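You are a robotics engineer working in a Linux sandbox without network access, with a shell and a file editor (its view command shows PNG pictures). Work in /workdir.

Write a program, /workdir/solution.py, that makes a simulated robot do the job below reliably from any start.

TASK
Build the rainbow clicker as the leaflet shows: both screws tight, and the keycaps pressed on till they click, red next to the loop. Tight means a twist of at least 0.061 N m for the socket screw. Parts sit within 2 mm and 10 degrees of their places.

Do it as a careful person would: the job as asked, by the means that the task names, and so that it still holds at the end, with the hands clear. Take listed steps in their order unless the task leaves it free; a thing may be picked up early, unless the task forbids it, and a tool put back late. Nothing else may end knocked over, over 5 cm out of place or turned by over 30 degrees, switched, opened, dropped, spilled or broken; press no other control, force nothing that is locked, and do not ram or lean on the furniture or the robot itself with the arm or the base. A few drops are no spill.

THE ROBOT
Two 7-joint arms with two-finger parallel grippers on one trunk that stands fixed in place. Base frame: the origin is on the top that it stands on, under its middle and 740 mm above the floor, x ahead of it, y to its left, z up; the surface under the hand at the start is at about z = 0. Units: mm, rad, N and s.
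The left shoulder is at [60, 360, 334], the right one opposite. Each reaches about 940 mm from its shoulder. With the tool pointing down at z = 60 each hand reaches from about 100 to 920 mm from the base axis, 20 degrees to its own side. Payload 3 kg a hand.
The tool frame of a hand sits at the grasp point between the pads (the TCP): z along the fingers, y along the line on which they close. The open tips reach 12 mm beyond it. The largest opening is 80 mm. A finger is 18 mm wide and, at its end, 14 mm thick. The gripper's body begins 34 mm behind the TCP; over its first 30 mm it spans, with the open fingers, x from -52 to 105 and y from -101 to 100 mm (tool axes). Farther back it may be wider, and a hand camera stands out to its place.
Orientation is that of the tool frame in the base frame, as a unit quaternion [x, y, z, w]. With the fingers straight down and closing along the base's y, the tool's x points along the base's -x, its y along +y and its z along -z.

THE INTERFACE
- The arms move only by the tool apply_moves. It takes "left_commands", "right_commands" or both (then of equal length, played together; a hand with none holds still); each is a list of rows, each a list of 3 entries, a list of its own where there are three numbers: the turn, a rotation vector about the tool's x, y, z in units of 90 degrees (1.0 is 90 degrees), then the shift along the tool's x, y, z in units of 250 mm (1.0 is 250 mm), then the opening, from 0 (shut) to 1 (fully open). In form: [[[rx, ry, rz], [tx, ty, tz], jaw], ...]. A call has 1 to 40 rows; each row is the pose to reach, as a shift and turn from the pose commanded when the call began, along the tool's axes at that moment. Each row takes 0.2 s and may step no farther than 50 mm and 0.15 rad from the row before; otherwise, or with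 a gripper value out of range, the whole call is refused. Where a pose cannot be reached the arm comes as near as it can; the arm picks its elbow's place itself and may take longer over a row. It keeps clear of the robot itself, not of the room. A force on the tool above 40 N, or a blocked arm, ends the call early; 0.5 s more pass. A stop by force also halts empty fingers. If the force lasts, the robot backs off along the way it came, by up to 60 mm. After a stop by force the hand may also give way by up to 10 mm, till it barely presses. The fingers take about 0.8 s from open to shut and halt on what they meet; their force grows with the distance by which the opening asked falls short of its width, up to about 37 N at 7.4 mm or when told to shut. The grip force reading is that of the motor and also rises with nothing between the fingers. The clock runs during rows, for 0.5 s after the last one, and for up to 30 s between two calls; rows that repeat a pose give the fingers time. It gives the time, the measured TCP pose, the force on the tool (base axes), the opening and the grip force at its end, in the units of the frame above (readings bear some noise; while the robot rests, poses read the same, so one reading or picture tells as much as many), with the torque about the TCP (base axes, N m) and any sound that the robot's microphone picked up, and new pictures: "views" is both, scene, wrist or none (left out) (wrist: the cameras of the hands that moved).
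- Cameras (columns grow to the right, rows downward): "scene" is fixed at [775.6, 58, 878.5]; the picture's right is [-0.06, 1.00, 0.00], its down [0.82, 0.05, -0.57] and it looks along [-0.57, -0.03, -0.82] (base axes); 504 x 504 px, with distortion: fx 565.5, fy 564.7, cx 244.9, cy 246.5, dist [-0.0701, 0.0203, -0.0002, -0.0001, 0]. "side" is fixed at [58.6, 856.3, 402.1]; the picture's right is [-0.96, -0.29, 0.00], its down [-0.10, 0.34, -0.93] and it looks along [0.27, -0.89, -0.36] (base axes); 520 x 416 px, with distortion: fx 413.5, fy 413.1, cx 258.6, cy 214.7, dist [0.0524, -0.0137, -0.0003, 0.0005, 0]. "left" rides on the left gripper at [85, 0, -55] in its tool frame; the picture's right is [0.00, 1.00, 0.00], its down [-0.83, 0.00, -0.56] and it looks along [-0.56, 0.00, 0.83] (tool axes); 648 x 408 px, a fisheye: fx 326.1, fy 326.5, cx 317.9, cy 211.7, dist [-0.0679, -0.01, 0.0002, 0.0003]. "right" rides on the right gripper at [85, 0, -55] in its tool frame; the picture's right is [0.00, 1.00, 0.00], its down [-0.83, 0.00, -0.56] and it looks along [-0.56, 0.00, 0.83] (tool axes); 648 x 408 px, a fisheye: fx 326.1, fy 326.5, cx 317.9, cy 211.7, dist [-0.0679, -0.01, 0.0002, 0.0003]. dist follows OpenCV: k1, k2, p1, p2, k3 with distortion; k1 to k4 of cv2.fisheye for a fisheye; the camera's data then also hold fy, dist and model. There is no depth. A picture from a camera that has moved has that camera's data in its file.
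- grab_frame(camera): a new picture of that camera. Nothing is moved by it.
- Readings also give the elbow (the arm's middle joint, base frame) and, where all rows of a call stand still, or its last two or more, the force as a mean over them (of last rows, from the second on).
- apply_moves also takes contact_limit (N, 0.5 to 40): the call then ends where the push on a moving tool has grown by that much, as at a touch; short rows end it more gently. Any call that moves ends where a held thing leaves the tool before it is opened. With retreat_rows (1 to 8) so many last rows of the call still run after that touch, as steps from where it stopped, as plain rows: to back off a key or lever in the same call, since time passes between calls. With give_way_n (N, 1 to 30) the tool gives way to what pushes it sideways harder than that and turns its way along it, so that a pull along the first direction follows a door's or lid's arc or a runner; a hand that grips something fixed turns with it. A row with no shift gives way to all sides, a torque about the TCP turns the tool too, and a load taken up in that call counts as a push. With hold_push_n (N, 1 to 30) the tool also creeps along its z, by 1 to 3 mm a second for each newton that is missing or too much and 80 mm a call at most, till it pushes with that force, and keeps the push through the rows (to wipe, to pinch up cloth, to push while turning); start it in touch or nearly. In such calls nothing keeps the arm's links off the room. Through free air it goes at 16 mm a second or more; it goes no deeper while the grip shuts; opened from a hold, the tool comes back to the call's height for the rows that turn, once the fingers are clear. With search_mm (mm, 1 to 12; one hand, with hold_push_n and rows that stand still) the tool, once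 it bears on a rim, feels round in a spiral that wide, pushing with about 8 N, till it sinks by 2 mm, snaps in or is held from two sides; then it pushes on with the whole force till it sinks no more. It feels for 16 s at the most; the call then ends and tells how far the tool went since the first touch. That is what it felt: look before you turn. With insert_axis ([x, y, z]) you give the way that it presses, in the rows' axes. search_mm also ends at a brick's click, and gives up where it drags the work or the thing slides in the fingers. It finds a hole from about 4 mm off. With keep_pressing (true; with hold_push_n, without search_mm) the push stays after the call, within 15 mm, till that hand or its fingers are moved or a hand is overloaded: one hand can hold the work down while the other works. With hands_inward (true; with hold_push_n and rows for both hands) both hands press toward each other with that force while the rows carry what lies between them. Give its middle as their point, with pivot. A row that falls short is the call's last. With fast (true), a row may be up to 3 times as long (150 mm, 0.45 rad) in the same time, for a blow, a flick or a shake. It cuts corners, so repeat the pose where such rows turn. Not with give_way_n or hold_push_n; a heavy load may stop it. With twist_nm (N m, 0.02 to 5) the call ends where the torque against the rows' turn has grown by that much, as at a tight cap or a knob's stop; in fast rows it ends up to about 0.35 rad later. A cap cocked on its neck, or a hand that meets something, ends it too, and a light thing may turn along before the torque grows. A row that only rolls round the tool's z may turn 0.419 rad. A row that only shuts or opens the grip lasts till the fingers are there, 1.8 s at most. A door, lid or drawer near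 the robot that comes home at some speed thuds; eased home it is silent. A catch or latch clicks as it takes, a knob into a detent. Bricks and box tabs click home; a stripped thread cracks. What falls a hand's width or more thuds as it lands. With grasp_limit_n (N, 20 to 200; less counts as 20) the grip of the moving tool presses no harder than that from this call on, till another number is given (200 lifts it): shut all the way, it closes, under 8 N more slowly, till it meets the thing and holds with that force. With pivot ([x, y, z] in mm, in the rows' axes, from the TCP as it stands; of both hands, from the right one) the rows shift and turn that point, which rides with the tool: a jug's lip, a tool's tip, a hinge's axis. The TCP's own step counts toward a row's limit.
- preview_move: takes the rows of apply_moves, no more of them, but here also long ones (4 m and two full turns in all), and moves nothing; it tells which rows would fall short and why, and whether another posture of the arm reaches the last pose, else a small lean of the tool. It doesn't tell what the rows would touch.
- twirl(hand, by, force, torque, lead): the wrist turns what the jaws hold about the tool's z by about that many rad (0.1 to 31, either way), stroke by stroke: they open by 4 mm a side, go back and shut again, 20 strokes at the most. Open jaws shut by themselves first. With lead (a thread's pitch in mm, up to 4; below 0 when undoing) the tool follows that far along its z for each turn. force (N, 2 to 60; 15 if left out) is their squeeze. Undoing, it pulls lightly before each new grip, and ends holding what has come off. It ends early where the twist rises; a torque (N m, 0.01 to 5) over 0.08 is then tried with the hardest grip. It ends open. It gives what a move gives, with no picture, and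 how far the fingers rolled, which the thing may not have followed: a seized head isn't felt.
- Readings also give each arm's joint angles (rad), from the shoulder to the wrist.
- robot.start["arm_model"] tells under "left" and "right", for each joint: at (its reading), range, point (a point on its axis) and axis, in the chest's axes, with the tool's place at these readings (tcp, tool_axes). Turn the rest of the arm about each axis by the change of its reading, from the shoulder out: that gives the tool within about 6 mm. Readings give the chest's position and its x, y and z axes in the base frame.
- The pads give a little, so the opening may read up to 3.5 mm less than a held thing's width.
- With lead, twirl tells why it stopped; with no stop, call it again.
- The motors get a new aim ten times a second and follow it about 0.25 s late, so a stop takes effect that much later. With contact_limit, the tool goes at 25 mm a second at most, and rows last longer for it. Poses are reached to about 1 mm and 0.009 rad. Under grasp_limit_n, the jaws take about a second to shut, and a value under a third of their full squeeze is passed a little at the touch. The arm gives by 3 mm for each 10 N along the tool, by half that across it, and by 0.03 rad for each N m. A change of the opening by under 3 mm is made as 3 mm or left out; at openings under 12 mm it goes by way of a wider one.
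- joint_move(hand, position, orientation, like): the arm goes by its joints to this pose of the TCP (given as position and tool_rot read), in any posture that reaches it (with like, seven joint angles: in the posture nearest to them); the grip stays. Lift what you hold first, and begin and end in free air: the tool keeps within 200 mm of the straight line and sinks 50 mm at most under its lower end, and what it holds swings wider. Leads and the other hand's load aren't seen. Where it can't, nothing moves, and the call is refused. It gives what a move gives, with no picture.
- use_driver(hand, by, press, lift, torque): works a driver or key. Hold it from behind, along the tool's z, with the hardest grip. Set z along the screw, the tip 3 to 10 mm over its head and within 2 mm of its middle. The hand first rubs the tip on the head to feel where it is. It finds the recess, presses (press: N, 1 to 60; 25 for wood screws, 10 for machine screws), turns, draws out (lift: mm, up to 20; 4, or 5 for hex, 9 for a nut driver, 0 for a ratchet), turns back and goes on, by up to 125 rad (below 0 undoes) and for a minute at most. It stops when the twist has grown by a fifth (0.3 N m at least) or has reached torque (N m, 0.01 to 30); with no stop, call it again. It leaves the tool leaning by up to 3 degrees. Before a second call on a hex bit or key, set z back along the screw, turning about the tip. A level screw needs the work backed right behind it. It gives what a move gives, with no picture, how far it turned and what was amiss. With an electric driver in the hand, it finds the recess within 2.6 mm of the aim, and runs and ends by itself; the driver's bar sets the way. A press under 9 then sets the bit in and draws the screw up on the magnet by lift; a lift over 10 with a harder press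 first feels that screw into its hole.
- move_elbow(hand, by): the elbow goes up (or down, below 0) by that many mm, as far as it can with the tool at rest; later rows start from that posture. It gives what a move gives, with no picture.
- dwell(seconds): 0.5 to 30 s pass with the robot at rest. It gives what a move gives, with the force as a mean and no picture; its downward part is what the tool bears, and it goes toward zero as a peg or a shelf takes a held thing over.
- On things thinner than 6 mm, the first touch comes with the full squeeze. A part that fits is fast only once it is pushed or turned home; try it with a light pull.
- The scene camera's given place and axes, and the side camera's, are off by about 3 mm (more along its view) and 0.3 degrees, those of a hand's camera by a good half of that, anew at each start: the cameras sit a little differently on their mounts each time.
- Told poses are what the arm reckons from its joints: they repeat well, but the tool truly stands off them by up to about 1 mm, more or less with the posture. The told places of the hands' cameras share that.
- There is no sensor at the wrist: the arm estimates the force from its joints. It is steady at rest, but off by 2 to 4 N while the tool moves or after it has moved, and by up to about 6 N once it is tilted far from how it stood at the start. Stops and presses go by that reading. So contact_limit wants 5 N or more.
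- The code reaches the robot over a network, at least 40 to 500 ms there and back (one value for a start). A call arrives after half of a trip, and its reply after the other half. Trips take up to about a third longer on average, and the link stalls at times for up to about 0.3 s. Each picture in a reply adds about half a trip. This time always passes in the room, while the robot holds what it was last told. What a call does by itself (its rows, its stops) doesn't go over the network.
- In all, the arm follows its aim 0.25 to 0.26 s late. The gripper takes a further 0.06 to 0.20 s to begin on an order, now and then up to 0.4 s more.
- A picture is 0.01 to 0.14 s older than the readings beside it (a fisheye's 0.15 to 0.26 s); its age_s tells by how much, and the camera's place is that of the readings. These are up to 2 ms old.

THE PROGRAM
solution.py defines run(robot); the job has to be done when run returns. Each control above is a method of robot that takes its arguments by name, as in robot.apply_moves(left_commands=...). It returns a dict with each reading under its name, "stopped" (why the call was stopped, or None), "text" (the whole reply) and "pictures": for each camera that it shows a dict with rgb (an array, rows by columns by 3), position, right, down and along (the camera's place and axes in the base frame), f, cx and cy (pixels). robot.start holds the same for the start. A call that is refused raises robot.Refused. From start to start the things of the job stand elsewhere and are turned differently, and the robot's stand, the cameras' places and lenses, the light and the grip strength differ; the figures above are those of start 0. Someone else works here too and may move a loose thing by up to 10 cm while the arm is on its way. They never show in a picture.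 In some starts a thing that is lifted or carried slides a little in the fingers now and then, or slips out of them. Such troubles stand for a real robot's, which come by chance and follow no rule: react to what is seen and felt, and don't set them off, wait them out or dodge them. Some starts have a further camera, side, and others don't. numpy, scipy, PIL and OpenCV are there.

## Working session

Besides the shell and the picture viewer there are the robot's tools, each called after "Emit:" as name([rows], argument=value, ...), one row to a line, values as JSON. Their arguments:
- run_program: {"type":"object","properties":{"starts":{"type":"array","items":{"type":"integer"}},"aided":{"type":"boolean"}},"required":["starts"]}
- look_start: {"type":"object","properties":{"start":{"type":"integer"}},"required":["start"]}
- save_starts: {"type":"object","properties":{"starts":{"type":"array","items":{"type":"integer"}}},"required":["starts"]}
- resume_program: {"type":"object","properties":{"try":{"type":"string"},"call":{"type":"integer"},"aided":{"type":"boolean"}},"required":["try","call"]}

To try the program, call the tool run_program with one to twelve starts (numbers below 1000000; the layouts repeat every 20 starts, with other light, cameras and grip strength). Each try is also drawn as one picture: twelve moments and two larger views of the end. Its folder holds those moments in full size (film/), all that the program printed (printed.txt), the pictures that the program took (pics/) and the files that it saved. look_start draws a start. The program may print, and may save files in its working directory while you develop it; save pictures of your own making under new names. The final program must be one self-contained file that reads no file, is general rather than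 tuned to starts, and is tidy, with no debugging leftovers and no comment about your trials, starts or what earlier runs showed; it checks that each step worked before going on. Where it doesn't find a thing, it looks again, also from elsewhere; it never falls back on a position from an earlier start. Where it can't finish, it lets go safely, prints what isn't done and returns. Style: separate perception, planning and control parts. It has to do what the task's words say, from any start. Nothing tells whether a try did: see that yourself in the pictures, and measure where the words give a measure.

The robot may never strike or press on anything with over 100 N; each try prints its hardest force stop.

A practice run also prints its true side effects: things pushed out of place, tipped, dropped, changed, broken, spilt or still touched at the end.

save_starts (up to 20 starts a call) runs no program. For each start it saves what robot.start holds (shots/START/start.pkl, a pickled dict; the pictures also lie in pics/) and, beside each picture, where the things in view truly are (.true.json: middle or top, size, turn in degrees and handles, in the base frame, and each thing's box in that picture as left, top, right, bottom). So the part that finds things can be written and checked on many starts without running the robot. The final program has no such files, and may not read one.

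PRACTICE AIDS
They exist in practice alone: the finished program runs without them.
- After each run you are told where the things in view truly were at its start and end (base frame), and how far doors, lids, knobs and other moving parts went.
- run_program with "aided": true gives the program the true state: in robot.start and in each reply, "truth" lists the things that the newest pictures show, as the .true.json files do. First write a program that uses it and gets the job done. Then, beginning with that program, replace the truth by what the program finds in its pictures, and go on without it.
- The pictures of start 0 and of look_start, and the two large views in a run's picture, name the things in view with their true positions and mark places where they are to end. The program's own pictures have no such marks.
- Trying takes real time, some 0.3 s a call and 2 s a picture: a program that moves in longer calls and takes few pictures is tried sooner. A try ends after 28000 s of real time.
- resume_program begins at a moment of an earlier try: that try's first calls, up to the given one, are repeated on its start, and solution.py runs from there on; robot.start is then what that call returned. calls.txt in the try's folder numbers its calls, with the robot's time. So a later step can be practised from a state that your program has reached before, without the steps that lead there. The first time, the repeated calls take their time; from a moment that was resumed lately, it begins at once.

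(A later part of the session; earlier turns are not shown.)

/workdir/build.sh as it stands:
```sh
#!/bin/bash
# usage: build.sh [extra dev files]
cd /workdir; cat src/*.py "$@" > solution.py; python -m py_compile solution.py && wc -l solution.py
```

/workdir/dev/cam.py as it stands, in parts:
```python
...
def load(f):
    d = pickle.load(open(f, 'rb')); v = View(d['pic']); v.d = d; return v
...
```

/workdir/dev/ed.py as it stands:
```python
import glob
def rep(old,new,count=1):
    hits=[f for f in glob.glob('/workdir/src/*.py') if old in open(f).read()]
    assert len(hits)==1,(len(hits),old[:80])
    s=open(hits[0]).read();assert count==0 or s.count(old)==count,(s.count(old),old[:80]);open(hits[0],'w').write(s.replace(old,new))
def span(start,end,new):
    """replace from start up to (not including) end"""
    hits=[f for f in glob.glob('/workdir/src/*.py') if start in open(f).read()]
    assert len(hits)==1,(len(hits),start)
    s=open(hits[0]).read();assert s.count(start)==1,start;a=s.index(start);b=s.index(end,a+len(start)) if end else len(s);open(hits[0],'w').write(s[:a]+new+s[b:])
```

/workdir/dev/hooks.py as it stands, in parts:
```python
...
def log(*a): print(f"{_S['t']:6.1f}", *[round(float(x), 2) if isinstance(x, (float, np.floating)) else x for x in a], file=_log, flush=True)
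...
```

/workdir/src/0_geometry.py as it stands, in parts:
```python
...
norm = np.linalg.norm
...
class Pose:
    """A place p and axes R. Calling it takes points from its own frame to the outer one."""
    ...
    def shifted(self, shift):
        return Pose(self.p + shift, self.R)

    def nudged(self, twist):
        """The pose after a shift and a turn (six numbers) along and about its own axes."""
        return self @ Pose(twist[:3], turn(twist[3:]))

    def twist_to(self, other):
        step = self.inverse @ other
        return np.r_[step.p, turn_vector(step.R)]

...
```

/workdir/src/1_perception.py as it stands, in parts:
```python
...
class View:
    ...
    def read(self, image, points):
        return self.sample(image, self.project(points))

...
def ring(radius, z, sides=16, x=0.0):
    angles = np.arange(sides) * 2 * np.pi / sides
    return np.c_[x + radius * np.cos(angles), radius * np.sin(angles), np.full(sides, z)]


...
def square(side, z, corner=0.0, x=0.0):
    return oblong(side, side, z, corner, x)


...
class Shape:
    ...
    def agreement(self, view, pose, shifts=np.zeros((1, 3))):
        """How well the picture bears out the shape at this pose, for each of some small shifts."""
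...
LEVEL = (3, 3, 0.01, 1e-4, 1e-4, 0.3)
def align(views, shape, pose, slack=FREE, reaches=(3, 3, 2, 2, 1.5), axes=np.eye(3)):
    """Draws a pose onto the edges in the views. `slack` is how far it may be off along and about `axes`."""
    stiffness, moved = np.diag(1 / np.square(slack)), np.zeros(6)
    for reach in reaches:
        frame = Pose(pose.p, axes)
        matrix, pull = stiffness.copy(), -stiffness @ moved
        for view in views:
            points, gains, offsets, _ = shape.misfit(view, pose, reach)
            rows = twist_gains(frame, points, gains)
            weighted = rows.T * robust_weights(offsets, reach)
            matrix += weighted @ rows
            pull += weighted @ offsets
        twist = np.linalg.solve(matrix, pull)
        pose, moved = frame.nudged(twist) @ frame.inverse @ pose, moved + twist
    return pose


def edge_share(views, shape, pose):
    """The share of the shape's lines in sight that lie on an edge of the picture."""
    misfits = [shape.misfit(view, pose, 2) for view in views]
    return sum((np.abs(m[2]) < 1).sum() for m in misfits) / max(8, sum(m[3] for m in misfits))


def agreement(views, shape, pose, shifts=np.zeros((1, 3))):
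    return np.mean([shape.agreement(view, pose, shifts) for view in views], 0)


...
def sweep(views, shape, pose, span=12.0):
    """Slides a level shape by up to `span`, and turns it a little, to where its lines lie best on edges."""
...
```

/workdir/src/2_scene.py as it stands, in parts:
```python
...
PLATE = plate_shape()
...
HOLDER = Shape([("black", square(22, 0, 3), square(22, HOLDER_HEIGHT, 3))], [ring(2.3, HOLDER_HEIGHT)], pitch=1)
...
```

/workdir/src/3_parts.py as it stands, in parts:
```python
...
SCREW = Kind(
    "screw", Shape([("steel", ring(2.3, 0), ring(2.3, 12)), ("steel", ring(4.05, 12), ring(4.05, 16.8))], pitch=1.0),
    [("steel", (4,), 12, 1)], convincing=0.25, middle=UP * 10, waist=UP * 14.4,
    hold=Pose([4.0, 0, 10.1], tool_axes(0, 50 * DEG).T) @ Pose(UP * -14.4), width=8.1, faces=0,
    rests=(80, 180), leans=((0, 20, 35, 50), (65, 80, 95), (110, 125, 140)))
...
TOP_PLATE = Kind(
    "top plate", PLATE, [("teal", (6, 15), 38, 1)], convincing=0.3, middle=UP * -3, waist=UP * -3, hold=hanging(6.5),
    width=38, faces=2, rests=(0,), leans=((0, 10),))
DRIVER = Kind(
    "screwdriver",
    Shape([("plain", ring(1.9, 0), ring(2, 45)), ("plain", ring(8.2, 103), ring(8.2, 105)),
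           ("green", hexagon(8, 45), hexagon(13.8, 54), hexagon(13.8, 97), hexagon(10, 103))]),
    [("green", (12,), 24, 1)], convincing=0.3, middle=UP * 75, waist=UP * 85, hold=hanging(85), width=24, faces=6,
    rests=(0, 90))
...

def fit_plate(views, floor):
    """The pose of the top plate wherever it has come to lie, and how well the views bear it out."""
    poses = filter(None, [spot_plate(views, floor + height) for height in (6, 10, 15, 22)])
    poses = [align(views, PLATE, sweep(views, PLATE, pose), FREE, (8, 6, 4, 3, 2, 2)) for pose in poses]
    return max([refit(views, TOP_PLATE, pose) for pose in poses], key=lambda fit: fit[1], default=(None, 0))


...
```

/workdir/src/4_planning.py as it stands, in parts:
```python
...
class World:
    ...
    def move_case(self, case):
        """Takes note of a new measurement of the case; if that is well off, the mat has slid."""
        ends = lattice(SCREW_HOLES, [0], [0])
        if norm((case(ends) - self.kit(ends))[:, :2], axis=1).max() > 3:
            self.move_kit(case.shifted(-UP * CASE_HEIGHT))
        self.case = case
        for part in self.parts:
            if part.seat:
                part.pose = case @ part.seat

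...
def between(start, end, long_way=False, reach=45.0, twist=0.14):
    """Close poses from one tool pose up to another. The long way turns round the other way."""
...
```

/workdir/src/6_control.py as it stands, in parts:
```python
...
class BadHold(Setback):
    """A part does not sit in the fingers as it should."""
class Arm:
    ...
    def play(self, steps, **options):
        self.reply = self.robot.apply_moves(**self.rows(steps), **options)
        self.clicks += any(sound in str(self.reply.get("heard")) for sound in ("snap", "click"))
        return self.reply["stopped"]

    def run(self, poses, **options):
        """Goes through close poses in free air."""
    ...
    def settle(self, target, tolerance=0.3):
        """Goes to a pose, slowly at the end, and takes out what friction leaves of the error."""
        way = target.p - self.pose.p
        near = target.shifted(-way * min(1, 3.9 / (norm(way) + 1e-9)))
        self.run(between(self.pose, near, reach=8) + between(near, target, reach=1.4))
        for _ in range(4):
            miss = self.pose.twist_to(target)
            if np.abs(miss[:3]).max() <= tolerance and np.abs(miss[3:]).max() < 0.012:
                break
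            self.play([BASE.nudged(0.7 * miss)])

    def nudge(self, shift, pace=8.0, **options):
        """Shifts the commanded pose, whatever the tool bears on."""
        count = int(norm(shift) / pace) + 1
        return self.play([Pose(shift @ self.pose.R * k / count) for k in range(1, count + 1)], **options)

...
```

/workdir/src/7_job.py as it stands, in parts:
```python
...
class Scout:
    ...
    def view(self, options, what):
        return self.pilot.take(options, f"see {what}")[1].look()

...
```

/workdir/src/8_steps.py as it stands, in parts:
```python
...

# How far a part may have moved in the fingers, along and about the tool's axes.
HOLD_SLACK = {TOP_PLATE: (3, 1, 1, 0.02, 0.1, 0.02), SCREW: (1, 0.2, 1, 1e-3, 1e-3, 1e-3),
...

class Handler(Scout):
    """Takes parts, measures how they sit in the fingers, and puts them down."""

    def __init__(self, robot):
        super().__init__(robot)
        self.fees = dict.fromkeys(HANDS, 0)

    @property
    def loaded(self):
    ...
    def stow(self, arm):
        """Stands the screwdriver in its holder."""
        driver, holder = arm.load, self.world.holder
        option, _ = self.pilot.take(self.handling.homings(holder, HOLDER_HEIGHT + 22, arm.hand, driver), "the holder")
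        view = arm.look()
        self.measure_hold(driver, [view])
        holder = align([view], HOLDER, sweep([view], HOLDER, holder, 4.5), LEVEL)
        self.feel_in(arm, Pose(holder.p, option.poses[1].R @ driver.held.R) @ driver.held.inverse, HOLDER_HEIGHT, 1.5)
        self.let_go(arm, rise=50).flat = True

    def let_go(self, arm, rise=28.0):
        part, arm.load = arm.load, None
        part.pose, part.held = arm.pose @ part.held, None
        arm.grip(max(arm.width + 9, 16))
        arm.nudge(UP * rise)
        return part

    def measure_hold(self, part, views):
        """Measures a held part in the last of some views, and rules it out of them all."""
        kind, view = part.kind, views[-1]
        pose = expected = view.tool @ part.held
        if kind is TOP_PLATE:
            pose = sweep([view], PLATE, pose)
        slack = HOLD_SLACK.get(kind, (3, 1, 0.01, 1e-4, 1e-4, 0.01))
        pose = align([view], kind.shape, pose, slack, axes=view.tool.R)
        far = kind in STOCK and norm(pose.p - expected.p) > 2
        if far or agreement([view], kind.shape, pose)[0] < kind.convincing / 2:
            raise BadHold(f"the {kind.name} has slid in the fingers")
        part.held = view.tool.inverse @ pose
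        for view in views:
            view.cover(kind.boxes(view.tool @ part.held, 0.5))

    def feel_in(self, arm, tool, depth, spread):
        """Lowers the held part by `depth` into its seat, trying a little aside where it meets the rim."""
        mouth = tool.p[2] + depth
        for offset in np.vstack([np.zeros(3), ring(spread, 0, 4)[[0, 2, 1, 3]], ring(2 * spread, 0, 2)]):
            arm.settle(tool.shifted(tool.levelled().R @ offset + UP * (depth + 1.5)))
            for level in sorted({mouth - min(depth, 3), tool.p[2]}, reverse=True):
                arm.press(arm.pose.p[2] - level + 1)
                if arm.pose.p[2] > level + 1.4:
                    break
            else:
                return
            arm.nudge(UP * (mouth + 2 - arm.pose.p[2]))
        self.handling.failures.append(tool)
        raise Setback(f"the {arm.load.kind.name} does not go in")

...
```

```bash
cd /workdir && sed -n '/STEP 1/,$p' runs/022_start4/log.txt | grep -v "preview no\|take see" | sed 's/chest.*1.0\]\]//' | cut -c1-420 | head -64
```

```text
 102.2 STEP 1 exp  real 92
 119.7    posture right True [ 0.13 -0.7  -0.5   2.38 -0.31  1.41 -0.21] [-0.51 -0.61  0.    2.4   0.    1.35 -0.51] [-0.51 -0.61  0.    2.4   0.    1.35 -0.51]
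 124.4   take take the screwdriver left c0 [ 371.86 -299.91   84.3 ] y-157.0 t180.0 [ 0.7  0.9  0.6  1.4 -0.6  1.   1.8] cpu0.1
 125.2     pick v20 d [0.21 0.02 0.  ] [-0.   0.  -0.5] ag0.55 es0.40 TRUE [-0.7  0.   0.2] y-96.0 t0
 133.1     grip 23.4 [ 1.2 -1.4 -0.1] 42.2
 135.6     measure_hold v21 d [-1.01 -0.13  0.01] [0. 0. 0.] ag0.57 es0.49 TRUE [-0.9 -0.   0.4] y-97.0 t0
 135.6     exp v21 d [-0.22  0.12 -0.  ] [0.  0.  3.2] ag0.52 es0.81 
 135.6 tip-bore [ -0.17   0.16 -45.8 ] H [ 371.98 -299.94   -0.7 ] [ 371.23 -299.87   -0.7 ]
 138.8     measure_hold v22 d [0.85 0.01 0.03] [-1.4 -0.8  0. ] ag0.61 es0.50 TRUE [-0.6 -1.9  0.1] y-42.0 t0
 138.8     exp v22 d [-0.44  0.04 -0.  ] [-0.  0. -1.] ag0.56 es0.85 
 138.8 H [ 371.36 -299.45   -0.7 ]
 143.4     measure_hold v23 d [ 1.47 -0.27  0.01] [-1.  -0.4  0. ] ag0.65 es0.60 TRUE [-1.3  0.7  0.1] y-154.0 t0
 143.4     exp v23 d [-0.3   0.16 -0.  ] [ 0.  -0.  -0.9] ag0.22 es0.67 
 143.4 H [ 371.89 -300.22   -0.7 ]
 147.2 off [ -0.05  -0.04 -35.9 ] [ 0.63  0.3  -0.  ]
 148.7     press 5.5 went 5.8 to 114.9 [ 1.4 -0.1  0.3] 23.4
 153.9 off [  0.52  -0.34 -36.  ] [-0.2   0.13  0.  ]
 155.4     press 5.5 went 5.0 to 115.8 [ 1.3  1.  -0.3] 23.4
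 160.6 off [  0.06   0.99 -36.7 ] [ 0.47 -0.6  -0.  ]
 162.1     press 5.5 went 5.2 to 116.3 [ 1.3 -0.4  0.1] 23.4
 167.4 off [  1.24  -0.25 -35.4 ] [-0.23 -0.57 -0.  ]
 168.9     press 5.5 went 6.1 to 114.1 [ 0.4  0.7 -0.4] 23.4
 174.4 off [ -0.92   0.24 -35.99] [ 0.03 -0.17 -0.  ]
 176.6     press 5.5 went 2.3 to 118.5 [-0.1 -0.5  2.3] 23.4
 181.9 off [ -0.31   0.83 -36.8 ] [ 0.03 -0.17 -0.  ]
 183.3     press 5.5 went 5.7 to 115.9 [ 0.7 -0.4  0.2] 23.4
 188.6 off [ -0.16  -1.06 -36.2 ] [-0.13 -0.2   0.  ]
 190.0     press 5.5 went 6.0 to 115.0 [1.1 2.1 1. ] 23.4
 195.2 off [  0.87   0.35 -36.  ] [0.07 0.53 0.  ]
 197.5     press 5.5 went 2.9 to 117.9 [0.9 0.6 2.7] 23.4
 207.1    STOP left stopped in row 3 (left hand): it sank and bears again, or is held from two sides; the commanded pose is now the measured one None [1.3 0.3 0.9] 23.4
 207.1 search (2.5, 0) [0.24 0.21 0.3 ] [1.3 0.3 0.9] w a turn about the tool's z of: [5.411, -0.524] the left tool went since the first touch: [2.0, 1.9, -34.0]  stopped in row 3 (left hand): it sank and bears again, or is held from two sides; the commanded pose is now the measured one
 209.7     measure_hold v24 d [ 1.61  0.22 -0.  ] [-0.6 -0.5 -0. ] ag0.59 es0.54 TRUE [-0.4  0.4  0.5] y-97.0 t0
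 231.8 search (-1.5, 2) [0.17 4.74 0.61] [-4.7 -4.1  5.5] les: [-0.51, -0.614, -0.002, 2.405, -0.002, 1.346, -0.511] right_elbow: [-39.9, -304.2, 640.1] left joints allow a turn about the tool's z of: [5.411, -0.873] the left tool went since the first touch: [-2.2, 2.9, -0.2] 
 234.5     measure_hold v25 d [0.14 0.13 0.  ] [0.4 0.3 0. ] ag0.55 es0.48 TRUE [-1.4  0.5  0.4] y-97.0 t1
 251.5    STOP left stopped in row 3 (left hand): it sank and bears again, or is held from two sides; the commanded pose is now the measured one None [1.6 0.4 0.5] 23.4
 251.5 search (0, -3) [ 0.71 -8.6   0.59] [1.6 0.4 0.5]  a turn about the tool's z of: [5.411, -0.873] the left tool went since the first touch: [1.6, -4.3, -34.0]  stopped in row 3 (left hand): it sank and bears again, or is held from two sides; the commanded pose is now the measured one
 254.1     measure_hold v26 d [-0.82 -0.32 -0.01] [0.7 0.5 0. ] ag0.58 es0.54 TRUE [-1.2  0.   0.3] y-97.0 t2
 255.3   take the holder left c-9 [ 370.52 -300.09   84.08] y-155.9 t177.9 [ 1.7  1.  -0.8  1.4  0.7  1.1  1.2] cpu0.0
 256.1     measure_hold v27 d [-0.17  0.03  0.02] [0.3 0.1 0. ] ag0.59 es0.52 TRUE [-1.3  0.2  0.6] y-96.0 t0
 256.1     stow v27 d [-0.16  0.19 -0.  ] [0.  0.  5.1] ag0.53 es0.80 
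 262.9     press 5.83 went 6.2 to 114.4 [1.2 0.7 0.2] 23.4
 266.2     press 30.63 went 30.2 to 84.2 [1.1 0.2 2.2] 23.4
 269.2 STEP 2 withdraw  real 315
 279.2    posture left True [ 1.09 -1.43 -0.83  2.29 -0.92  2.    0.45] [-0.51 -0.61 -0.    2.4  -0.    1.35 -0.51] [-0.51 -0.61  0.    2.4  -0.    1.35 -0.51]
```

```bash
cd /workdir && cat > /tmp/e.py <<'EOF'
exec(open('dev/ed.py').read())
span('''        """Goes to a pose, slowly at the end''','    def nudge(','''        """Goes to a pose, slowly at the end, and takes out what friction leaves of the error at the load's tip."""
        way, tip = target.p - self.pose.p, self.load.held.p if self.load else np.zeros(3)
        near = target.shifted(-way * min(1, 3.9 / (norm(way) + 1e-9)))
        self.run(between(self.pose, near, reach=8) + between(near, target, reach=1.4))
        for _ in range(4):
            miss, skew = target(tip) - self.pose(tip), self.pose.twist_to(target)[3:]
            skew *= np.abs(skew) > 0.012
            if np.abs(miss * [1, 1, 0.6]).max() <= tolerance and not skew.any():
                break
            self.play([Pose(tip).nudged(0.7 * np.r_[miss @ self.pose.R, skew]) @ Pose(-tip)])

''')
span('''# How far a part may have moved in the fingers''','class Handler','')
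span('''    def measure_hold(self''','''        for view in views:
            view.cover''','''    def measure_hold(self, part, views):
        """Measures a held part in the last of some views, and rules it out of them all."""
        kind, held = part.kind, fit_hold(views[-1], part.kind, part.held)
        if held is None:
            raise BadHold(f"the {kind.name} has slid in the fingers")
        part.held = held
''')
rep('''def fit_plate(views, floor):''','''def fit_hold(view, kind, held):
    """The pose in the hand of a part that was taken in a known hold, or None if it has left that hold."""
    expected = view.tool @ held
    draw = partial(align, [view], kind.shape, axes=view.tool.R)
    if kind is TOP_PLATE:
        pose = draw(sweep([view], PLATE, expected), (3, 1, 1, 0.02, 0.1, 0.02), (6, 4, 3, 2, 2, 1.5))
    elif kind is DRIVER:
        pose = draw(expected, (8, 1, 8, 0.01, 0.1, 0.01), (12, 10, 8, 6, 4, 3, 2, 2))
        if norm(pose.p - expected.p) < 2:
            pose = Pose(draw(expected, (2, 1, 0.01, 0.01, 0.03, 1e-3)).p, expected.R)
    else:
        pose = draw(expected, (1, 0.2, 1, 1e-3, 1e-3, 1e-3) if kind is SCREW else (3, 1, 0.01, 1e-4, 1e-4, 1e-4))
        if norm(pose.p - expected.p) > 2:
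            return None
    return view.tool.inverse @ pose if agreement([view], kind.shape, pose)[0] > kind.convincing / 2 else None


def fit_plate(views, floor):''')
rep('''        holder = align([view], HOLDER, sweep([view], HOLDER, holder, 4.5), LEVEL)
''','''        seen = align([view], HOLDER, sweep([view], HOLDER, holder, 9), LEVEL)
        if edge_share([view], HOLDER, seen) > 0.55:
            holder = seen
''')
rep('''        self.let_go(arm, rise=50).flat = True''','''        self.let_go(arm, rise=50)
        driver.flat = True''')
rep('''ring(2 * spread, 0, 2)]):''','''ring(2 * spread, 0, 2), square(2 * spread, 0)]):''')
rep('''axis=1).max() > 3:''','''axis=1).mean() > 3:''')
EOF
python /tmp/e.py; ./build.sh dev/hooks.py; cat > dev/sm.py <<'EOF'
# summary of runs: sm.py 023
import sys,glob,re
for d in sorted(glob.glob(f'/workdir/runs/{sys.argv[1]}*'),key=lambda d:int(d.split('start')[1])):
    out=[];
    for l in open(d+'/log.txt'):
        w=l.split()
        if len(w)>2 and w[1]=='STEP': out.append(f'|{w[2]}'+(f'@{float(w[0]):.0f}' if w[2] in('1','7','10','13','19') else ''))
        elif 'SETBACK' in l and 'way to take' not in l:
            m=l.split('SETBACK')[1].strip();m=re.sub(r'the \w+ arm was stopped: stopped in row \d+ \(\w+ hand\): ','',m);m=re.sub(r'\(the readings.*?\)|; the commanded.*one|the force on the tool passed its limit|the ','',m);out.append(f'[{m}]')
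        elif 'take get at' in l: out.append('g')
        elif 'Error' in l: out.append(l.strip()[:100])
    print(d.split('_')[1],''.join(out))
EOF
```

```text
2283 solution.py
```

Emit:
run_program(starts=[0,1,3,4,6,9], aided=true)

```text
start 0: the program ran to its end; ended at 900 s after 534 calls; force stops 0; side effects: none; picture: runs/023_start0/film.png
truly, at the start (base frame, mm): key switch middle [167.0, 190.0, 7.0], turned 40.0 degrees; key switch middle [200.0, 234.0, 17.0], turned 102.0 degrees; key switch middle [284.0, 280.0, 17.0], turned -49.0 degrees; key switch middle [480.0, 0.0, 9.0], turned -30.0 degrees; key switch middle [438.0, 57.0, 17.0], turned -90.0 degrees; key switch middle [205.0, 395.0, 9.0], turned 9.0 degrees; top plate middle [362.0, 36.0, 20.0], turned -85.0 degrees; keycap middle [354.0, -165.0, 14.0], turned -75.0 degrees; keycap middle [164.0, -239.0, 6.0], turned 135.0 degrees; keycap middle [382.0, -122.0, 14.0], turned 134.0 degrees; keycap middle [310.0, -105.0, 14.0], turned 29.0 degrees; keycap middle [358.0, -210.0, 14.0], turned -68.0 degrees; keycap middle [224.0, -198.0, 12.0], turned -34.0 degrees; socket screw middle [378.0, 210.0, 11.0], turned -95.0 degrees; socket screw middle [403.0, 140.0, 11.0], turned -94.0 degrees; hex screwdriver middle [427.0, -194.0, 60.0], turned -85.0 degrees
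truly, at the end (base frame, mm): key switch middle [276.0, -11.0, 28.0], turned -175.0 degrees; key switch middle [273.0, 15.0, 28.0], turned 95.0 degrees; key switch middle [267.0, 93.0, 28.0], turned -85.0 degrees; key switch middle [271.0, 41.0, 28.0], turned -85.0 degrees; key switch middle [269.0, 67.0, 28.0], turned 5.0 degrees; key switch middle [278.0, -36.0, 28.0], turned 95.0 degrees; top plate middle [272.0, 28.0, 28.0], turned -85.0 degrees; keycap middle [354.0, -165.0, 14.0], turned -75.0 degrees; keycap middle [164.0, -239.0, 6.0], turned 135.0 degrees; keycap middle [382.0, -122.0, 14.0], turned 134.0 degrees; keycap middle [310.0, -105.0, 14.0], turned 29.0 degrees; keycap middle [358.0, -210.0, 14.0], turned -68.0 degrees; keycap middle [224.0, -198.0, 11.0], turned -34.0 degrees; socket screw middle [378.0, 210.0, 11.0], turned -95.0 degrees; socket screw middle [264.0, 122.0, 32.0], turned -27.0 degrees; yellow t-shirt middle [422.0, 480.0, 33.0], its own corners (two of the hem, then the upper outer ends) [[434.0, 415.0, 1.0], [425.0, 463.0, 1.0], [518.0, 522.0, 1.0], [354.0, 420.0, 1.0]], the middle of its top edge [428.0, 559.0, 1.0], 19% lying open
Gave up: found no way to get at the screw. Not done: putting in screw 2, tightening screw 1, tightening screw 2, putting the screwdriver back, pressing on the red keycap, pressing on the orange keycap, pressing on the yellow keycap, pressing on the green keycap, pressing on the blue keycap, pressing on the purple keycap.

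start 1: the program ran to its end; ended at 1830 s after 1242 calls; force stops 0; side effects: none; picture: runs/023_start1/film.png
truly, at the start (base frame, mm): key switch middle [174.0, 74.0, 4.0], turned -131.0 degrees; key switch middle [125.0, 240.0, 4.0], turned -46.0 degrees; key switch middle [285.0, 281.0, 1.0], turned -85.0 degrees; key switch middle [405.0, -86.0, 12.0], turned -108.0 degrees; key switch middle [312.0, 118.0, 12.0], turned -81.0 degrees; key switch middle [240.0, 215.0, 12.0], turned 101.0 degrees; top plate middle [338.0, -17.0, 15.0], turned -93.0 degrees; keycap middle [302.0, -215.0, 9.0], turned -83.0 degrees; keycap middle [155.0, -286.0, 1.0], turned 3.0 degrees; keycap middle [305.0, -170.0, 9.0], turned -90.0 degrees; keycap middle [76.0, -53.0, 1.0], turned -117.0 degrees; keycap middle [300.0, -260.0, 9.0], turned -76.0 degrees; keycap middle [257.0, -236.0, 9.0], turned 173.0 degrees; socket screw middle [402.0, 126.0, 6.0], turned -102.0 degrees; socket screw middle [380.0, 95.0, 6.0], turned -68.0 degrees; clicker leaflet middle [581.0, 72.0, 127.0], turned -98.0 degrees
truly, at the end (base frame, mm): key switch middle [248.0, 1.0, 23.0], turned 177.0 degrees; key switch middle [125.0, 240.0, 4.0], turned -46.0 degrees; key switch middle [455.0, -274.0, 1.0], turned -175.0 degrees; key switch middle [251.0, 53.0, 23.0], turned 87.0 degrees; key switch middle [249.0, 27.0, 23.0], turned -3.0 degrees; key switch middle [246.0, -25.0, 23.0], turned 87.0 degrees; top plate middle [338.0, -17.0, 15.0], turned -93.0 degrees; keycap middle [302.0, -215.0, 9.0], turned -83.0 degrees; keycap middle [155.0, -286.0, 1.0], turned 3.0 degrees; keycap middle [305.0, -170.0, 9.0], turned -90.0 degrees; keycap middle [76.0,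 -53.0, 1.0], turned -117.0 degrees; keycap middle [300.0, -260.0, 9.0], turned -76.0 degrees; keycap middle [257.0, -236.0, 9.0], turned 173.0 degrees; socket screw middle [402.0, 126.0, 6.0], turned -102.0 degrees; socket screw middle [380.0, 95.0, 6.0], turned -68.0 degrees; folded yellow t-shirt middle [431.0, -464.0, 34.0], turned -92.0 degrees
Gave up: the switch is no longer where it was. Not done: putting in switch 5, putting in switch 6, putting on the top plate, putting in screw 1, putting in screw 2, tightening screw 1, tightening screw 2, putting the screwdriver back, pressing on the red keycap, pressing on the orange keycap, pressing on the yellow keycap, pressing on the green keycap, pressing on the blue keycap, pressing on the purple keycap.

start 3: the program ran to its end; ended at 780 s after 491 calls; force stops 1, the hardest at 40 N; side effects: none; picture: runs/023_start3/film.png
truly, at the start (base frame, mm): key switch middle [270.0, 170.0, 13.0], turned 34.0 degrees; key switch middle [237.0, 123.0, 13.0], turned -41.0 degrees; key switch middle [166.0, 235.0, 5.0], turned 146.0 degrees; key switch middle [444.0, -240.0, 13.0], turned -31.0 degrees; key switch middle [341.0, 130.0, 13.0], turned -85.0 degrees; key switch middle [198.0, 56.0, 5.0], turned -11.0 degrees; top plate middle [374.0, -89.0, 16.0], turned -84.0 degrees; keycap middle [369.0, -290.0, 10.0], turned -74.0 degrees; keycap middle [292.0, -372.0, 9.0], turned -139.0 degrees; keycap middle [364.0, -246.0, 10.0], turned -81.0 degrees; keycap middle [302.0, -224.0, 10.0], turned -88.0 degrees; keycap middle [397.0, -348.0, 10.0], turned -55.0 degrees; keycap middle [239.0, -326.0, 8.0], turned 82.0 degrees; socket screw middle [457.0, 137.0, -1.0], turned 136.0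 degrees; socket screw middle [417.0, 27.0, 7.0], turned -107.0 degrees; hex screwdriver middle [442.0, -318.0, 56.0], turned -84.0 degrees
truly, at the end (base frame, mm): key switch middle [323.0, -148.0, 24.0], turned 100.0 degrees; key switch middle [319.0, -122.0, 24.0], turned -170.0 degrees; key switch middle [434.0, -241.0, 13.0], turned 150.0 degrees; key switch middle [310.0, -71.0, 24.0], turned 10.0 degrees; key switch middle [314.0, -97.0, 24.0], turned 10.0 degrees; key switch middle [327.0, -174.0, 24.0], turned 10.0 degrees; top plate middle [425.0, -123.0, 16.0], turned -79.0 degrees; keycap middle [414.0, -319.0, 10.0], turned -71.0 degrees; keycap middle [354.0, -429.0, 2.0], turned -169.0 degrees; keycap middle [406.0, -274.0, 10.0], turned -80.0 degrees; keycap middle [344.0, -257.0, 10.0], turned -89.0 degrees; keycap middle [445.0, -374.0, 10.0], turned -50.0 degrees; keycap middle [250.0, -330.0, 2.0], turned 74.0 degrees; socket screw middle [464.0, 132.0, 0.0], turned -155.0 degrees; socket screw middle [444.0, -7.0, 7.0], turned -84.0 degrees; hex screwdriver middle [495.0, -346.0, 56.0], turned -50.0 degrees
Gave up: found no way to bring the switch to its place. Not done: putting in switch 6, putting on the top plate, putting in screw 1, putting in screw 2, tightening screw 1, tightening screw 2, putting the screwdriver back, pressing on the red keycap, pressing on the orange keycap, pressing on the yellow keycap, pressing on the green keycap, pressing on the blue keycap, pressing on the purple keycap.

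start 4: the program ran to its end; ended at 790 s after 557 calls; force stops 0; side effects: none; picture: runs/023_start4/film.png
truly, at the start (base frame, mm): key switch middle [240.0, 237.0, 1.0], turned 133.0 degrees; key switch middle [193.0, 62.0, 1.0], turned 33.0 degrees; key switch middle [349.0, 229.0, 1.0], turned -126.0 degrees; key switch middle [428.0, -57.0, 9.0], turned 13.0 degrees; key switch middle [455.0, 152.0, 9.0], turned -108.0 degrees; key switch middle [240.0, 312.0, 1.0], turned 173.0 degrees; top plate middle [350.0, -62.0, 11.0], turned -96.0 degrees; keycap middle [305.0, -258.0, 6.0], turned -86.0 degrees; keycap middle [93.0, -168.0, -2.0], turned -97.0 degrees; keycap middle [310.0, -213.0, 6.0], turned -93.0 degrees; keycap middle [255.0, -208.0, 6.0], turned -114.0 degrees; keycap middle [304.0, -336.0, 3.0], turned 168.0 degrees; keycap middle [211.0, -255.0, 6.0], turned 148.0 degrees; socket screw middle [422.0, 142.0, 3.0], turned -160.0 degrees; socket screw middle [436.0, 27.0, 3.0], turned -94.0 degrees; hex screwdriver middle [371.0, -300.0, 52.0], turned -96.0 degrees
truly, at the end (base frame, mm): key switch middle [263.0, -39.0, 20.0], turned 174.0 degrees; key switch middle [265.0, -13.0, 20.0], turned -6.0 degrees; key switch middle [260.0, -65.0, 20.0], turned -96.0 degrees; key switch middle [268.0, 13.0, 20.0], turned 84.0 degrees; key switch middle [255.0, -116.0, 20.0], turned 174.0 degrees; key switch middle [257.0, -90.0, 20.0], turned 84.0 degrees; top plate middle [262.0, -51.0, 20.0], turned -96.0 degrees; keycap middle [305.0, -258.0, 6.0], turned -86.0 degrees; keycap middle [93.0, -168.0, -2.0], turned -97.0 degrees; keycap middle [310.0, -213.0, 6.0], turned -93.0 degrees; keycap middle [255.0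, -208.0, 6.0], turned -114.0 degrees; keycap middle [304.0, -337.0, 2.0], turned 172.0 degrees; keycap middle [211.0, -255.0, 6.0], turned 148.0 degrees; socket screw middle [422.0, 143.0, 3.0], turned -160.0 degrees; socket screw middle [270.0, 42.0, 24.0], turned -73.0 degrees; folded yellow t-shirt middle [421.0, -513.0, 30.0], turned -95.0 degrees
Gave up: found no way to get at the screw. Not done: putting in screw 2, tightening screw 1, tightening screw 2, putting the screwdriver back, pressing on the red keycap, pressing on the orange keycap, pressing on the yellow keycap, pressing on the green keycap, pressing on the blue keycap, pressing on the purple keycap.

start 6: the program ran to its end; ended at 3314 s after 3154 calls; force stops 0; side effects: none; picture: runs/023_start6/film.png
truly, at the start (base frame, mm): key switch middle [178.0, 142.0, 16.0], turned 112.0 degrees; key switch middle [73.0, 182.0, 8.0], turned -125.0 degrees; key switch middle [278.0, 334.0, 8.0], turned 46.0 degrees; key switch middle [369.0, -47.0, 16.0], turned 149.0 degrees; key switch middle [381.0, -139.0, 8.0], turned 124.0 degrees; key switch middle [264.0, 263.0, 8.0], turned -68.0 degrees; top plate middle [287.0, -25.0, 19.0], turned -97.0 degrees; keycap middle [240.0, -221.0, 13.0], turned -87.0 degrees; keycap middle [141.0, -257.0, 13.0], turned 52.0 degrees; keycap middle [245.0, -176.0, 13.0], turned -94.0 degrees; keycap middle [89.0, -155.0, 5.0], turned -74.0 degrees; keycap middle [234.0, -266.0, 13.0], turned -80.0 degrees; keycap middle [185.0, -215.0, 13.0], turned -108.0 degrees; socket screw middle [341.0, 152.0, 10.0], turned -76.0 degrees; socket screw middle [356.0, 77.0, 10.0], turned -52.0 degrees; clicker leaflet middle [554.0, 14.0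, 131.0], turned -95.0 degrees
truly, at the end (base frame, mm): key switch middle [205.0, 50.0, 27.0], turned 83.0 degrees; key switch middle [197.0, -27.0, 27.0], turned -97.0 degrees; key switch middle [191.0, -79.0, 27.0], turned 173.0 degrees; key switch middle [202.0, 25.0, 27.0], turned 174.0 degrees; key switch middle [194.0, -53.0, 27.0], turned 173.0 degrees; key switch middle [200.0, -1.0, 27.0], turned -7.0 degrees; top plate middle [199.0, -14.0, 27.0], turned -97.0 degrees; keycap middle [240.0, -221.0, 13.0], turned -87.0 degrees; keycap middle [141.0, -257.0, 13.0], turned 52.0 degrees; keycap middle [245.0, -176.0, 13.0], turned -94.0 degrees; keycap middle [89.0, -155.0, 5.0], turned -74.0 degrees; keycap middle [235.0, -266.0, 13.0], turned -80.0 degrees; keycap middle [185.0, -215.0, 13.0], turned -108.0 degrees; socket screw middle [209.0, 79.0, 29.0], turned -77.0 degrees; socket screw middle [187.0, -108.0, 31.0], turned 65.0 degrees; folded yellow t-shirt middle [352.0, -477.0, 38.0], turned -95.0 degrees
Gave up: cannot find the screwdriver. Not done: tightening screw 1, tightening screw 2, putting the screwdriver back, pressing on the red keycap, pressing on the orange keycap, pressing on the yellow keycap, pressing on the green keycap, pressing on the blue keycap, pressing on the purple keycap.

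start 9: the program ran to its end; ended at 1379 s after 1146 calls; force stops 0; side effects: none; picture: runs/023_start9/film.png
truly, at the start (base frame, mm): key switch middle [210.0, 134.0, 13.0], turned 1.0 degrees; key switch middle [148.0, 272.0, 5.0], turned -83.0 degrees; key switch middle [252.0, 196.0, 13.0], turned -45.0 degrees; key switch middle [454.0, 217.0, 5.0], turned 3.0 degrees; key switch middle [417.0, 48.0, 13.0], turned 102.0 degrees; key switch middle [219.0, 187.0, 13.0], turned 101.0 degrees; top plate middle [343.0, 21.0, 16.0], turned -91.0 degrees; keycap middle [316.0, -179.0, 10.0], turned -81.0 degrees; keycap middle [237.0, -266.0, 2.0], turned -54.0 degrees; keycap middle [316.0, -134.0, 10.0], turned -88.0 degrees; keycap middle [229.0, -137.0, 10.0], turned 156.0 degrees; keycap middle [306.0, -242.0, 10.0], turned -141.0 degrees; keycap middle [172.0, -152.0, 2.0], turned -25.0 degrees; socket screw middle [360.0, 211.0, 7.0], turned 105.0 degrees; socket screw middle [420.0, 171.0, 7.0], turned 136.0 degrees; hex screwdriver middle [385.0, -214.0, 56.0], turned -91.0 degrees
truly, at the end (base frame, mm): key switch middle [254.0, 10.0, 24.0], turned 89.0 degrees; key switch middle [148.0, 272.0, 5.0], turned -83.0 degrees; key switch middle [254.0, 36.0, 24.0], turned -1.0 degrees; key switch middle [254.0, 62.0, 24.0], turned 89.0 degrees; key switch middle [255.0, 88.0, 24.0], turned -1.0 degrees; key switch middle [253.0, -16.0, 24.0], turned 89.0 degrees; top plate middle [343.0, 21.0, 16.0], turned -91.0 degrees; keycap middle [316.0, -178.0, 10.0], turned -81.0 degrees; keycap middle [237.0, -266.0, 2.0], turned -54.0 degrees; keycap middle [316.0, -133.0, 10.0], turned -88.0 degrees; keycap middle [229.0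, -137.0, 10.0], turned 156.0 degrees; keycap middle [306.0, -242.0, 10.0], turned -141.0 degrees; keycap middle [172.0, -152.0, 2.0], turned -25.0 degrees; socket screw middle [360.0, 211.0, 7.0], turned 105.0 degrees; socket screw middle [420.0, 171.0, 7.0], turned 136.0 degrees; yellow t-shirt middle [448.0, 457.0, 29.0], its own corners (two of the hem, then the upper outer ends) [[453.0, 391.0, -3.0], [449.0, 440.0, -3.0], [548.0, 489.0, -3.0], [374.0, 404.0, -3.0]], the middle of its top edge [462.0, 535.0, -2.0], 19% lying open
Gave up: found no way to get at the switch. Not done: putting in switch 6, putting on the top plate, putting in screw 1, putting in screw 2, tightening screw 1, tightening screw 2, putting the screwdriver back, pressing on the red keycap, pressing on the orange keycap, pressing on the yellow keycap, pressing on the green keycap, pressing on the blue keycap, pressing on the purple keycap.
```

```bash
cd /workdir && python dev/sm.py 023 | cut -c1-900
```

```text
start0 |0|1@111|2|3|4|5[found no way to park v39]g|6g|7@548|8g|9[found no way to get at screw v72][found no way to get at screw v75][found no way to get at screw v78][found no way to get at screw v81][found no way to get at screw v84][found no way to get at screw v87][found no way to get at screw v90][found no way to get at screw v93][found no way to get at screw v96][found no way to get at screw v99]|10@897
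start1 |0|1@110[held thing left tool v20]g|2|3|4|5[found no way to park v45]ggggg[cannot get switch to lie well v60]ggggg[cannot get switch to lie well v75]ggggg[cannot get switch to lie well v90]ggggg[cannot get switch to lie well v105]ggggg[cannot get switch to lie well v121]gg[found no way to park v129]ggg[cannot get switch to lie well v136]gggg[found no way to park v150]g[cannot get switch to lie well v151]ggggg[cannot get switch to lie well v166]ggg[held thing left tool v177]g[switch is no longer where it was v180]|6
start3 |0|1@105|2|3|4|5|6[found no way to park v42]g[found no way to bring switch to its place v48][found no way to bring switch to its place v51][found no way to bring switch to its place v54][found no way to bring switch to its place v57][case is not where it was v61][case is not where it was v62][found no way to bring switch to its place v65][found no way to bring switch to its place v68][found no way to bring switch to its place v71][found no way to bring switch to its place v74]|7@759[found no way to park v74]
start4 |0|1@105|2|3[found no way to park v27]|4[switch has slid in fingers v36]|5[switch has slid in fingers v45]|6g|7@523|8g|9[found no way to get at screw v77][found no way to get at screw v80][found no way to get at screw v83][found no way to get at screw v86][found no way to get at screw v89][found no way to get at screw v92][found no way to get at screw v95][found no way to get at screw v98][found no way to get at screw v101][found no way to get at screw v104]|10@784
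start6 |0|1@96|2|3[found no way to park v28]|4[found no way to bring switch to its place v35][found no way to lay switch down v35]|5|6[found no way to park v45]g[found no way to bring switch to its place v51]|7@539|8g|9g|10@743g[screwdriver does not go in v86][screw does not turn v87][found no way to see table v137][found no way to see table v137][cannot find screwdriver v155][cannot find screwdriver v227][cannot find screwdriver v299][cannot find screwdriver v371][found no way to see table v423][found no way to see table v423][found no way to see table v423][cannot find screwdriver v440][cannot find screwdriver v512][cannot find screwdriver v584][cannot find screwdriver v656]|11
start9 |0|1@115|2|3[found no way to park v30]|4|5[found no way to park v38]|6[found no way to park v43][found no way to get at switch v63][found no way to get at switch v67][found no way to get at switch v71][found no way to get at switch v75][found no way to get at switch v79][found no way to get at switch v83][found no way to get at switch v87][found no way to get at switch v91][found no way to get at switch v95][found no way to get at switch v99]|7@1355
```

```bash
cd /workdir; ls; wc -l src/*.py dev/*.py; cat build.sh; cat src/0_geometry.py
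```

```text
__pycache__
build.sh
dev
dump.py
pics
runs
shots
solution.py
src
start0
   156 src/0_geometry.py
   355 src/1_perception.py
   142 src/2_scene.py
   201 src/3_parts.py
   374 src/4_planning.py
   210 src/5_handling.py
   255 src/6_control.py
   154 src/7_job.py
   314 src/8_steps.py
    51 dev/ba.py
    43 dev/cam.py
    33 dev/dv.py
    10 dev/ed.py
    20 dev/fv.py
   122 dev/hooks.py
   107 dev/lib0.py
    17 dev/mont.py
     7 dev/rs.py
    12 dev/sm.py
    14 dev/t1.py
    10 dev/t2.py
    16 dev/t_census.py
    19 dev/t_fit.py
    35 dev/t_shape.py
    20 dev/t_survey.py
    18 dev/t_sweep.py
    16 dev/x_inspect.py
  2731 total
#!/bin/bash
# usage: build.sh [extra dev files]
cd /workdir; cat src/*.py "$@" > solution.py; python -m py_compile solution.py && wc -l solution.py
"""Builds the rainbow clicker: six switches, the top plate, two screws and six keycaps.

The file has five parts: geometry, perception, planning, control and the job itself.
Lengths are in mm and angles in rad. A part's own frame has its z along its axis, pointing up when
the part is built in. The kit's frame lies on the mat under the middle of the case, with x along
the case and y toward the top plate's rest.
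"""
import heapq
import itertools
from contextlib import suppress
from dataclasses import dataclass
from functools import cached_property, lru_cache, partial

import cv2
import numpy as np
from scipy.spatial.transform import Rotation

# ======================================================================================
# Geometry
# ======================================================================================

DEG = np.pi / 180
UP = np.array([0.0, 0.0, 1.0])
HANDS = ("left", "right")
FINGERTIP = 11.8
CAMERA_PLACE = np.array([85.0, 0.0, -55.0])
norm = np.linalg.norm


def unit(vector):
    return vector / (norm(vector, axis=-1, keepdims=True) + 1e-12)


def cross(a, b):
    return a[..., [1, 2, 0]] * b[..., [2, 0, 1]] - a[..., [2, 0, 1]] * b[..., [1, 2, 0]]


def wrap(angle, period=2 * np.pi):
    return (angle + period / 2) % period - period / 2


def ramp(value, zero, one):
    return np.clip((value - zero) / (one - zero), 0, 1)


def lattice(*axes):
    """All combinations of the given coordinates, one point to a row."""
    return np.stack(np.meshgrid(*axes, indexing="ij"), -1).reshape(-1, len(axes)).astype(float)


def turn(vector):
    """The rotation matrix of a rotation vector."""
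    return cv2.Rodrigues(np.array(vector, float))[0]


def turn_vector(matrix):
    return Rotation.from_matrix(matrix).as_rotvec()


def swing(start, end):
    """The rotation vector of the least turn that takes one direction to another."""
    axis = cross(start, end)
    return unit(axis) * np.arctan2(norm(axis), start @ end)


def leaning(heading, tilt=0.0, spin=0.0):
    """Axes whose z leans from the vertical toward a heading."""
    return turn(UP * heading) @ turn([0, tilt, 0]) @ turn(UP * spin)


def tool_axes(yaw, tilt=0.0):
    """Axes of a hand pointing down. At yaw 0 its camera is on the robot's side; tilt raises it."""
    return turn(UP * yaw) @ np.diag([-1.0, 1.0, -1.0]) @ turn([0, tilt, 0])


class Pose:
    """A place p and axes R. Calling it takes points from its own frame to the outer one."""

    def __init__(self, p=(0, 0, 0), R=np.eye(3)):
        self.p, self.R = np.array(p, float), R

    def __call__(self, points):
        return np.asarray(points, float) @ self.R.T + self.p

    def __matmul__(self, other):
        return Pose(self(other.p), self.R @ other.R)

    @property
    def inverse(self):
        return Pose(-self.p @ self.R, self.R.T)

    @property
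    def tilt(self):
        return np.arccos(np.clip(self.R[2, 2], -1, 1))

    @property
    def yaw(self):
        return np.arctan2(self.R[1, 0], self.R[0, 0])

    def shifted(self, shift):
        return Pose(self.p + shift, self.R)

    def nudged(self, twist):
        """The pose after a shift and a turn (six numbers) along and about its own axes."""
        return self @ Pose(twist[:3], turn(twist[3:]))

    def twist_to(self, other):
        step = self.inverse @ other
        return np.r_[step.p, turn_vector(step.R)]

    def levelled(self):
        return Pose(self.p, leaning(self.yaw))


class Box:
    """A box between two corners in a frame, with room of `margin` kept all round it."""

    def __init__(self, frame, low, high, margin=0.0):
        self.pose = frame @ Pose(np.add(low, high) / 2)
        self.half = np.abs(np.subtract(high, low)) / 2
        self.margin = margin

    def moved(self, frame):
        return Box(frame @ self.pose, -self.half, self.half, self.margin)

    def points(self, count=2, margin=0.0):
        return self.pose(lattice(*[np.linspace(-1, 1, count)] * 3) * (self.half + margin))

    def distance(self, points):
        outside = np.maximum(np.abs(self.pose.inverse(points)) - self.half, 0)
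        return norm(outside, axis=-1) - self.margin

    def hides(self, eye, points):
        """Whether the box lies on the lines of sight from the eye to the points."""
        start = self.pose.inverse(eye)
        way = self.pose.inverse(points) - start + 1e-9
        half = self.half + self.margin
        near, far = (-half - start) / way, (half - start) / way
        enter, leave = np.minimum(near, far).max(-1), np.maximum(near, far).min(-1)
        return (enter < leave) & (enter < 1) & (leave > 0)


def finger_boxes(tool, opening):
    boxes = []
    for side in (-1, 1):
        inner = side * opening / 2
        boxes += [Box(tool, (-9, inner, -8), (9, inner + side * 14, FINGERTIP)),
                  Box(tool, (-10, inner + side * 5, -19), (10, inner + side * 21, -2)),
                  Box(tool, (-10.5, inner + side * 5, -33), (10.5, inner + side * 27, -13))]
    return boxes


def palm_box(tool):
    return Box(tool, (-19, -101, -62), (19, 101, -32), 1)
```

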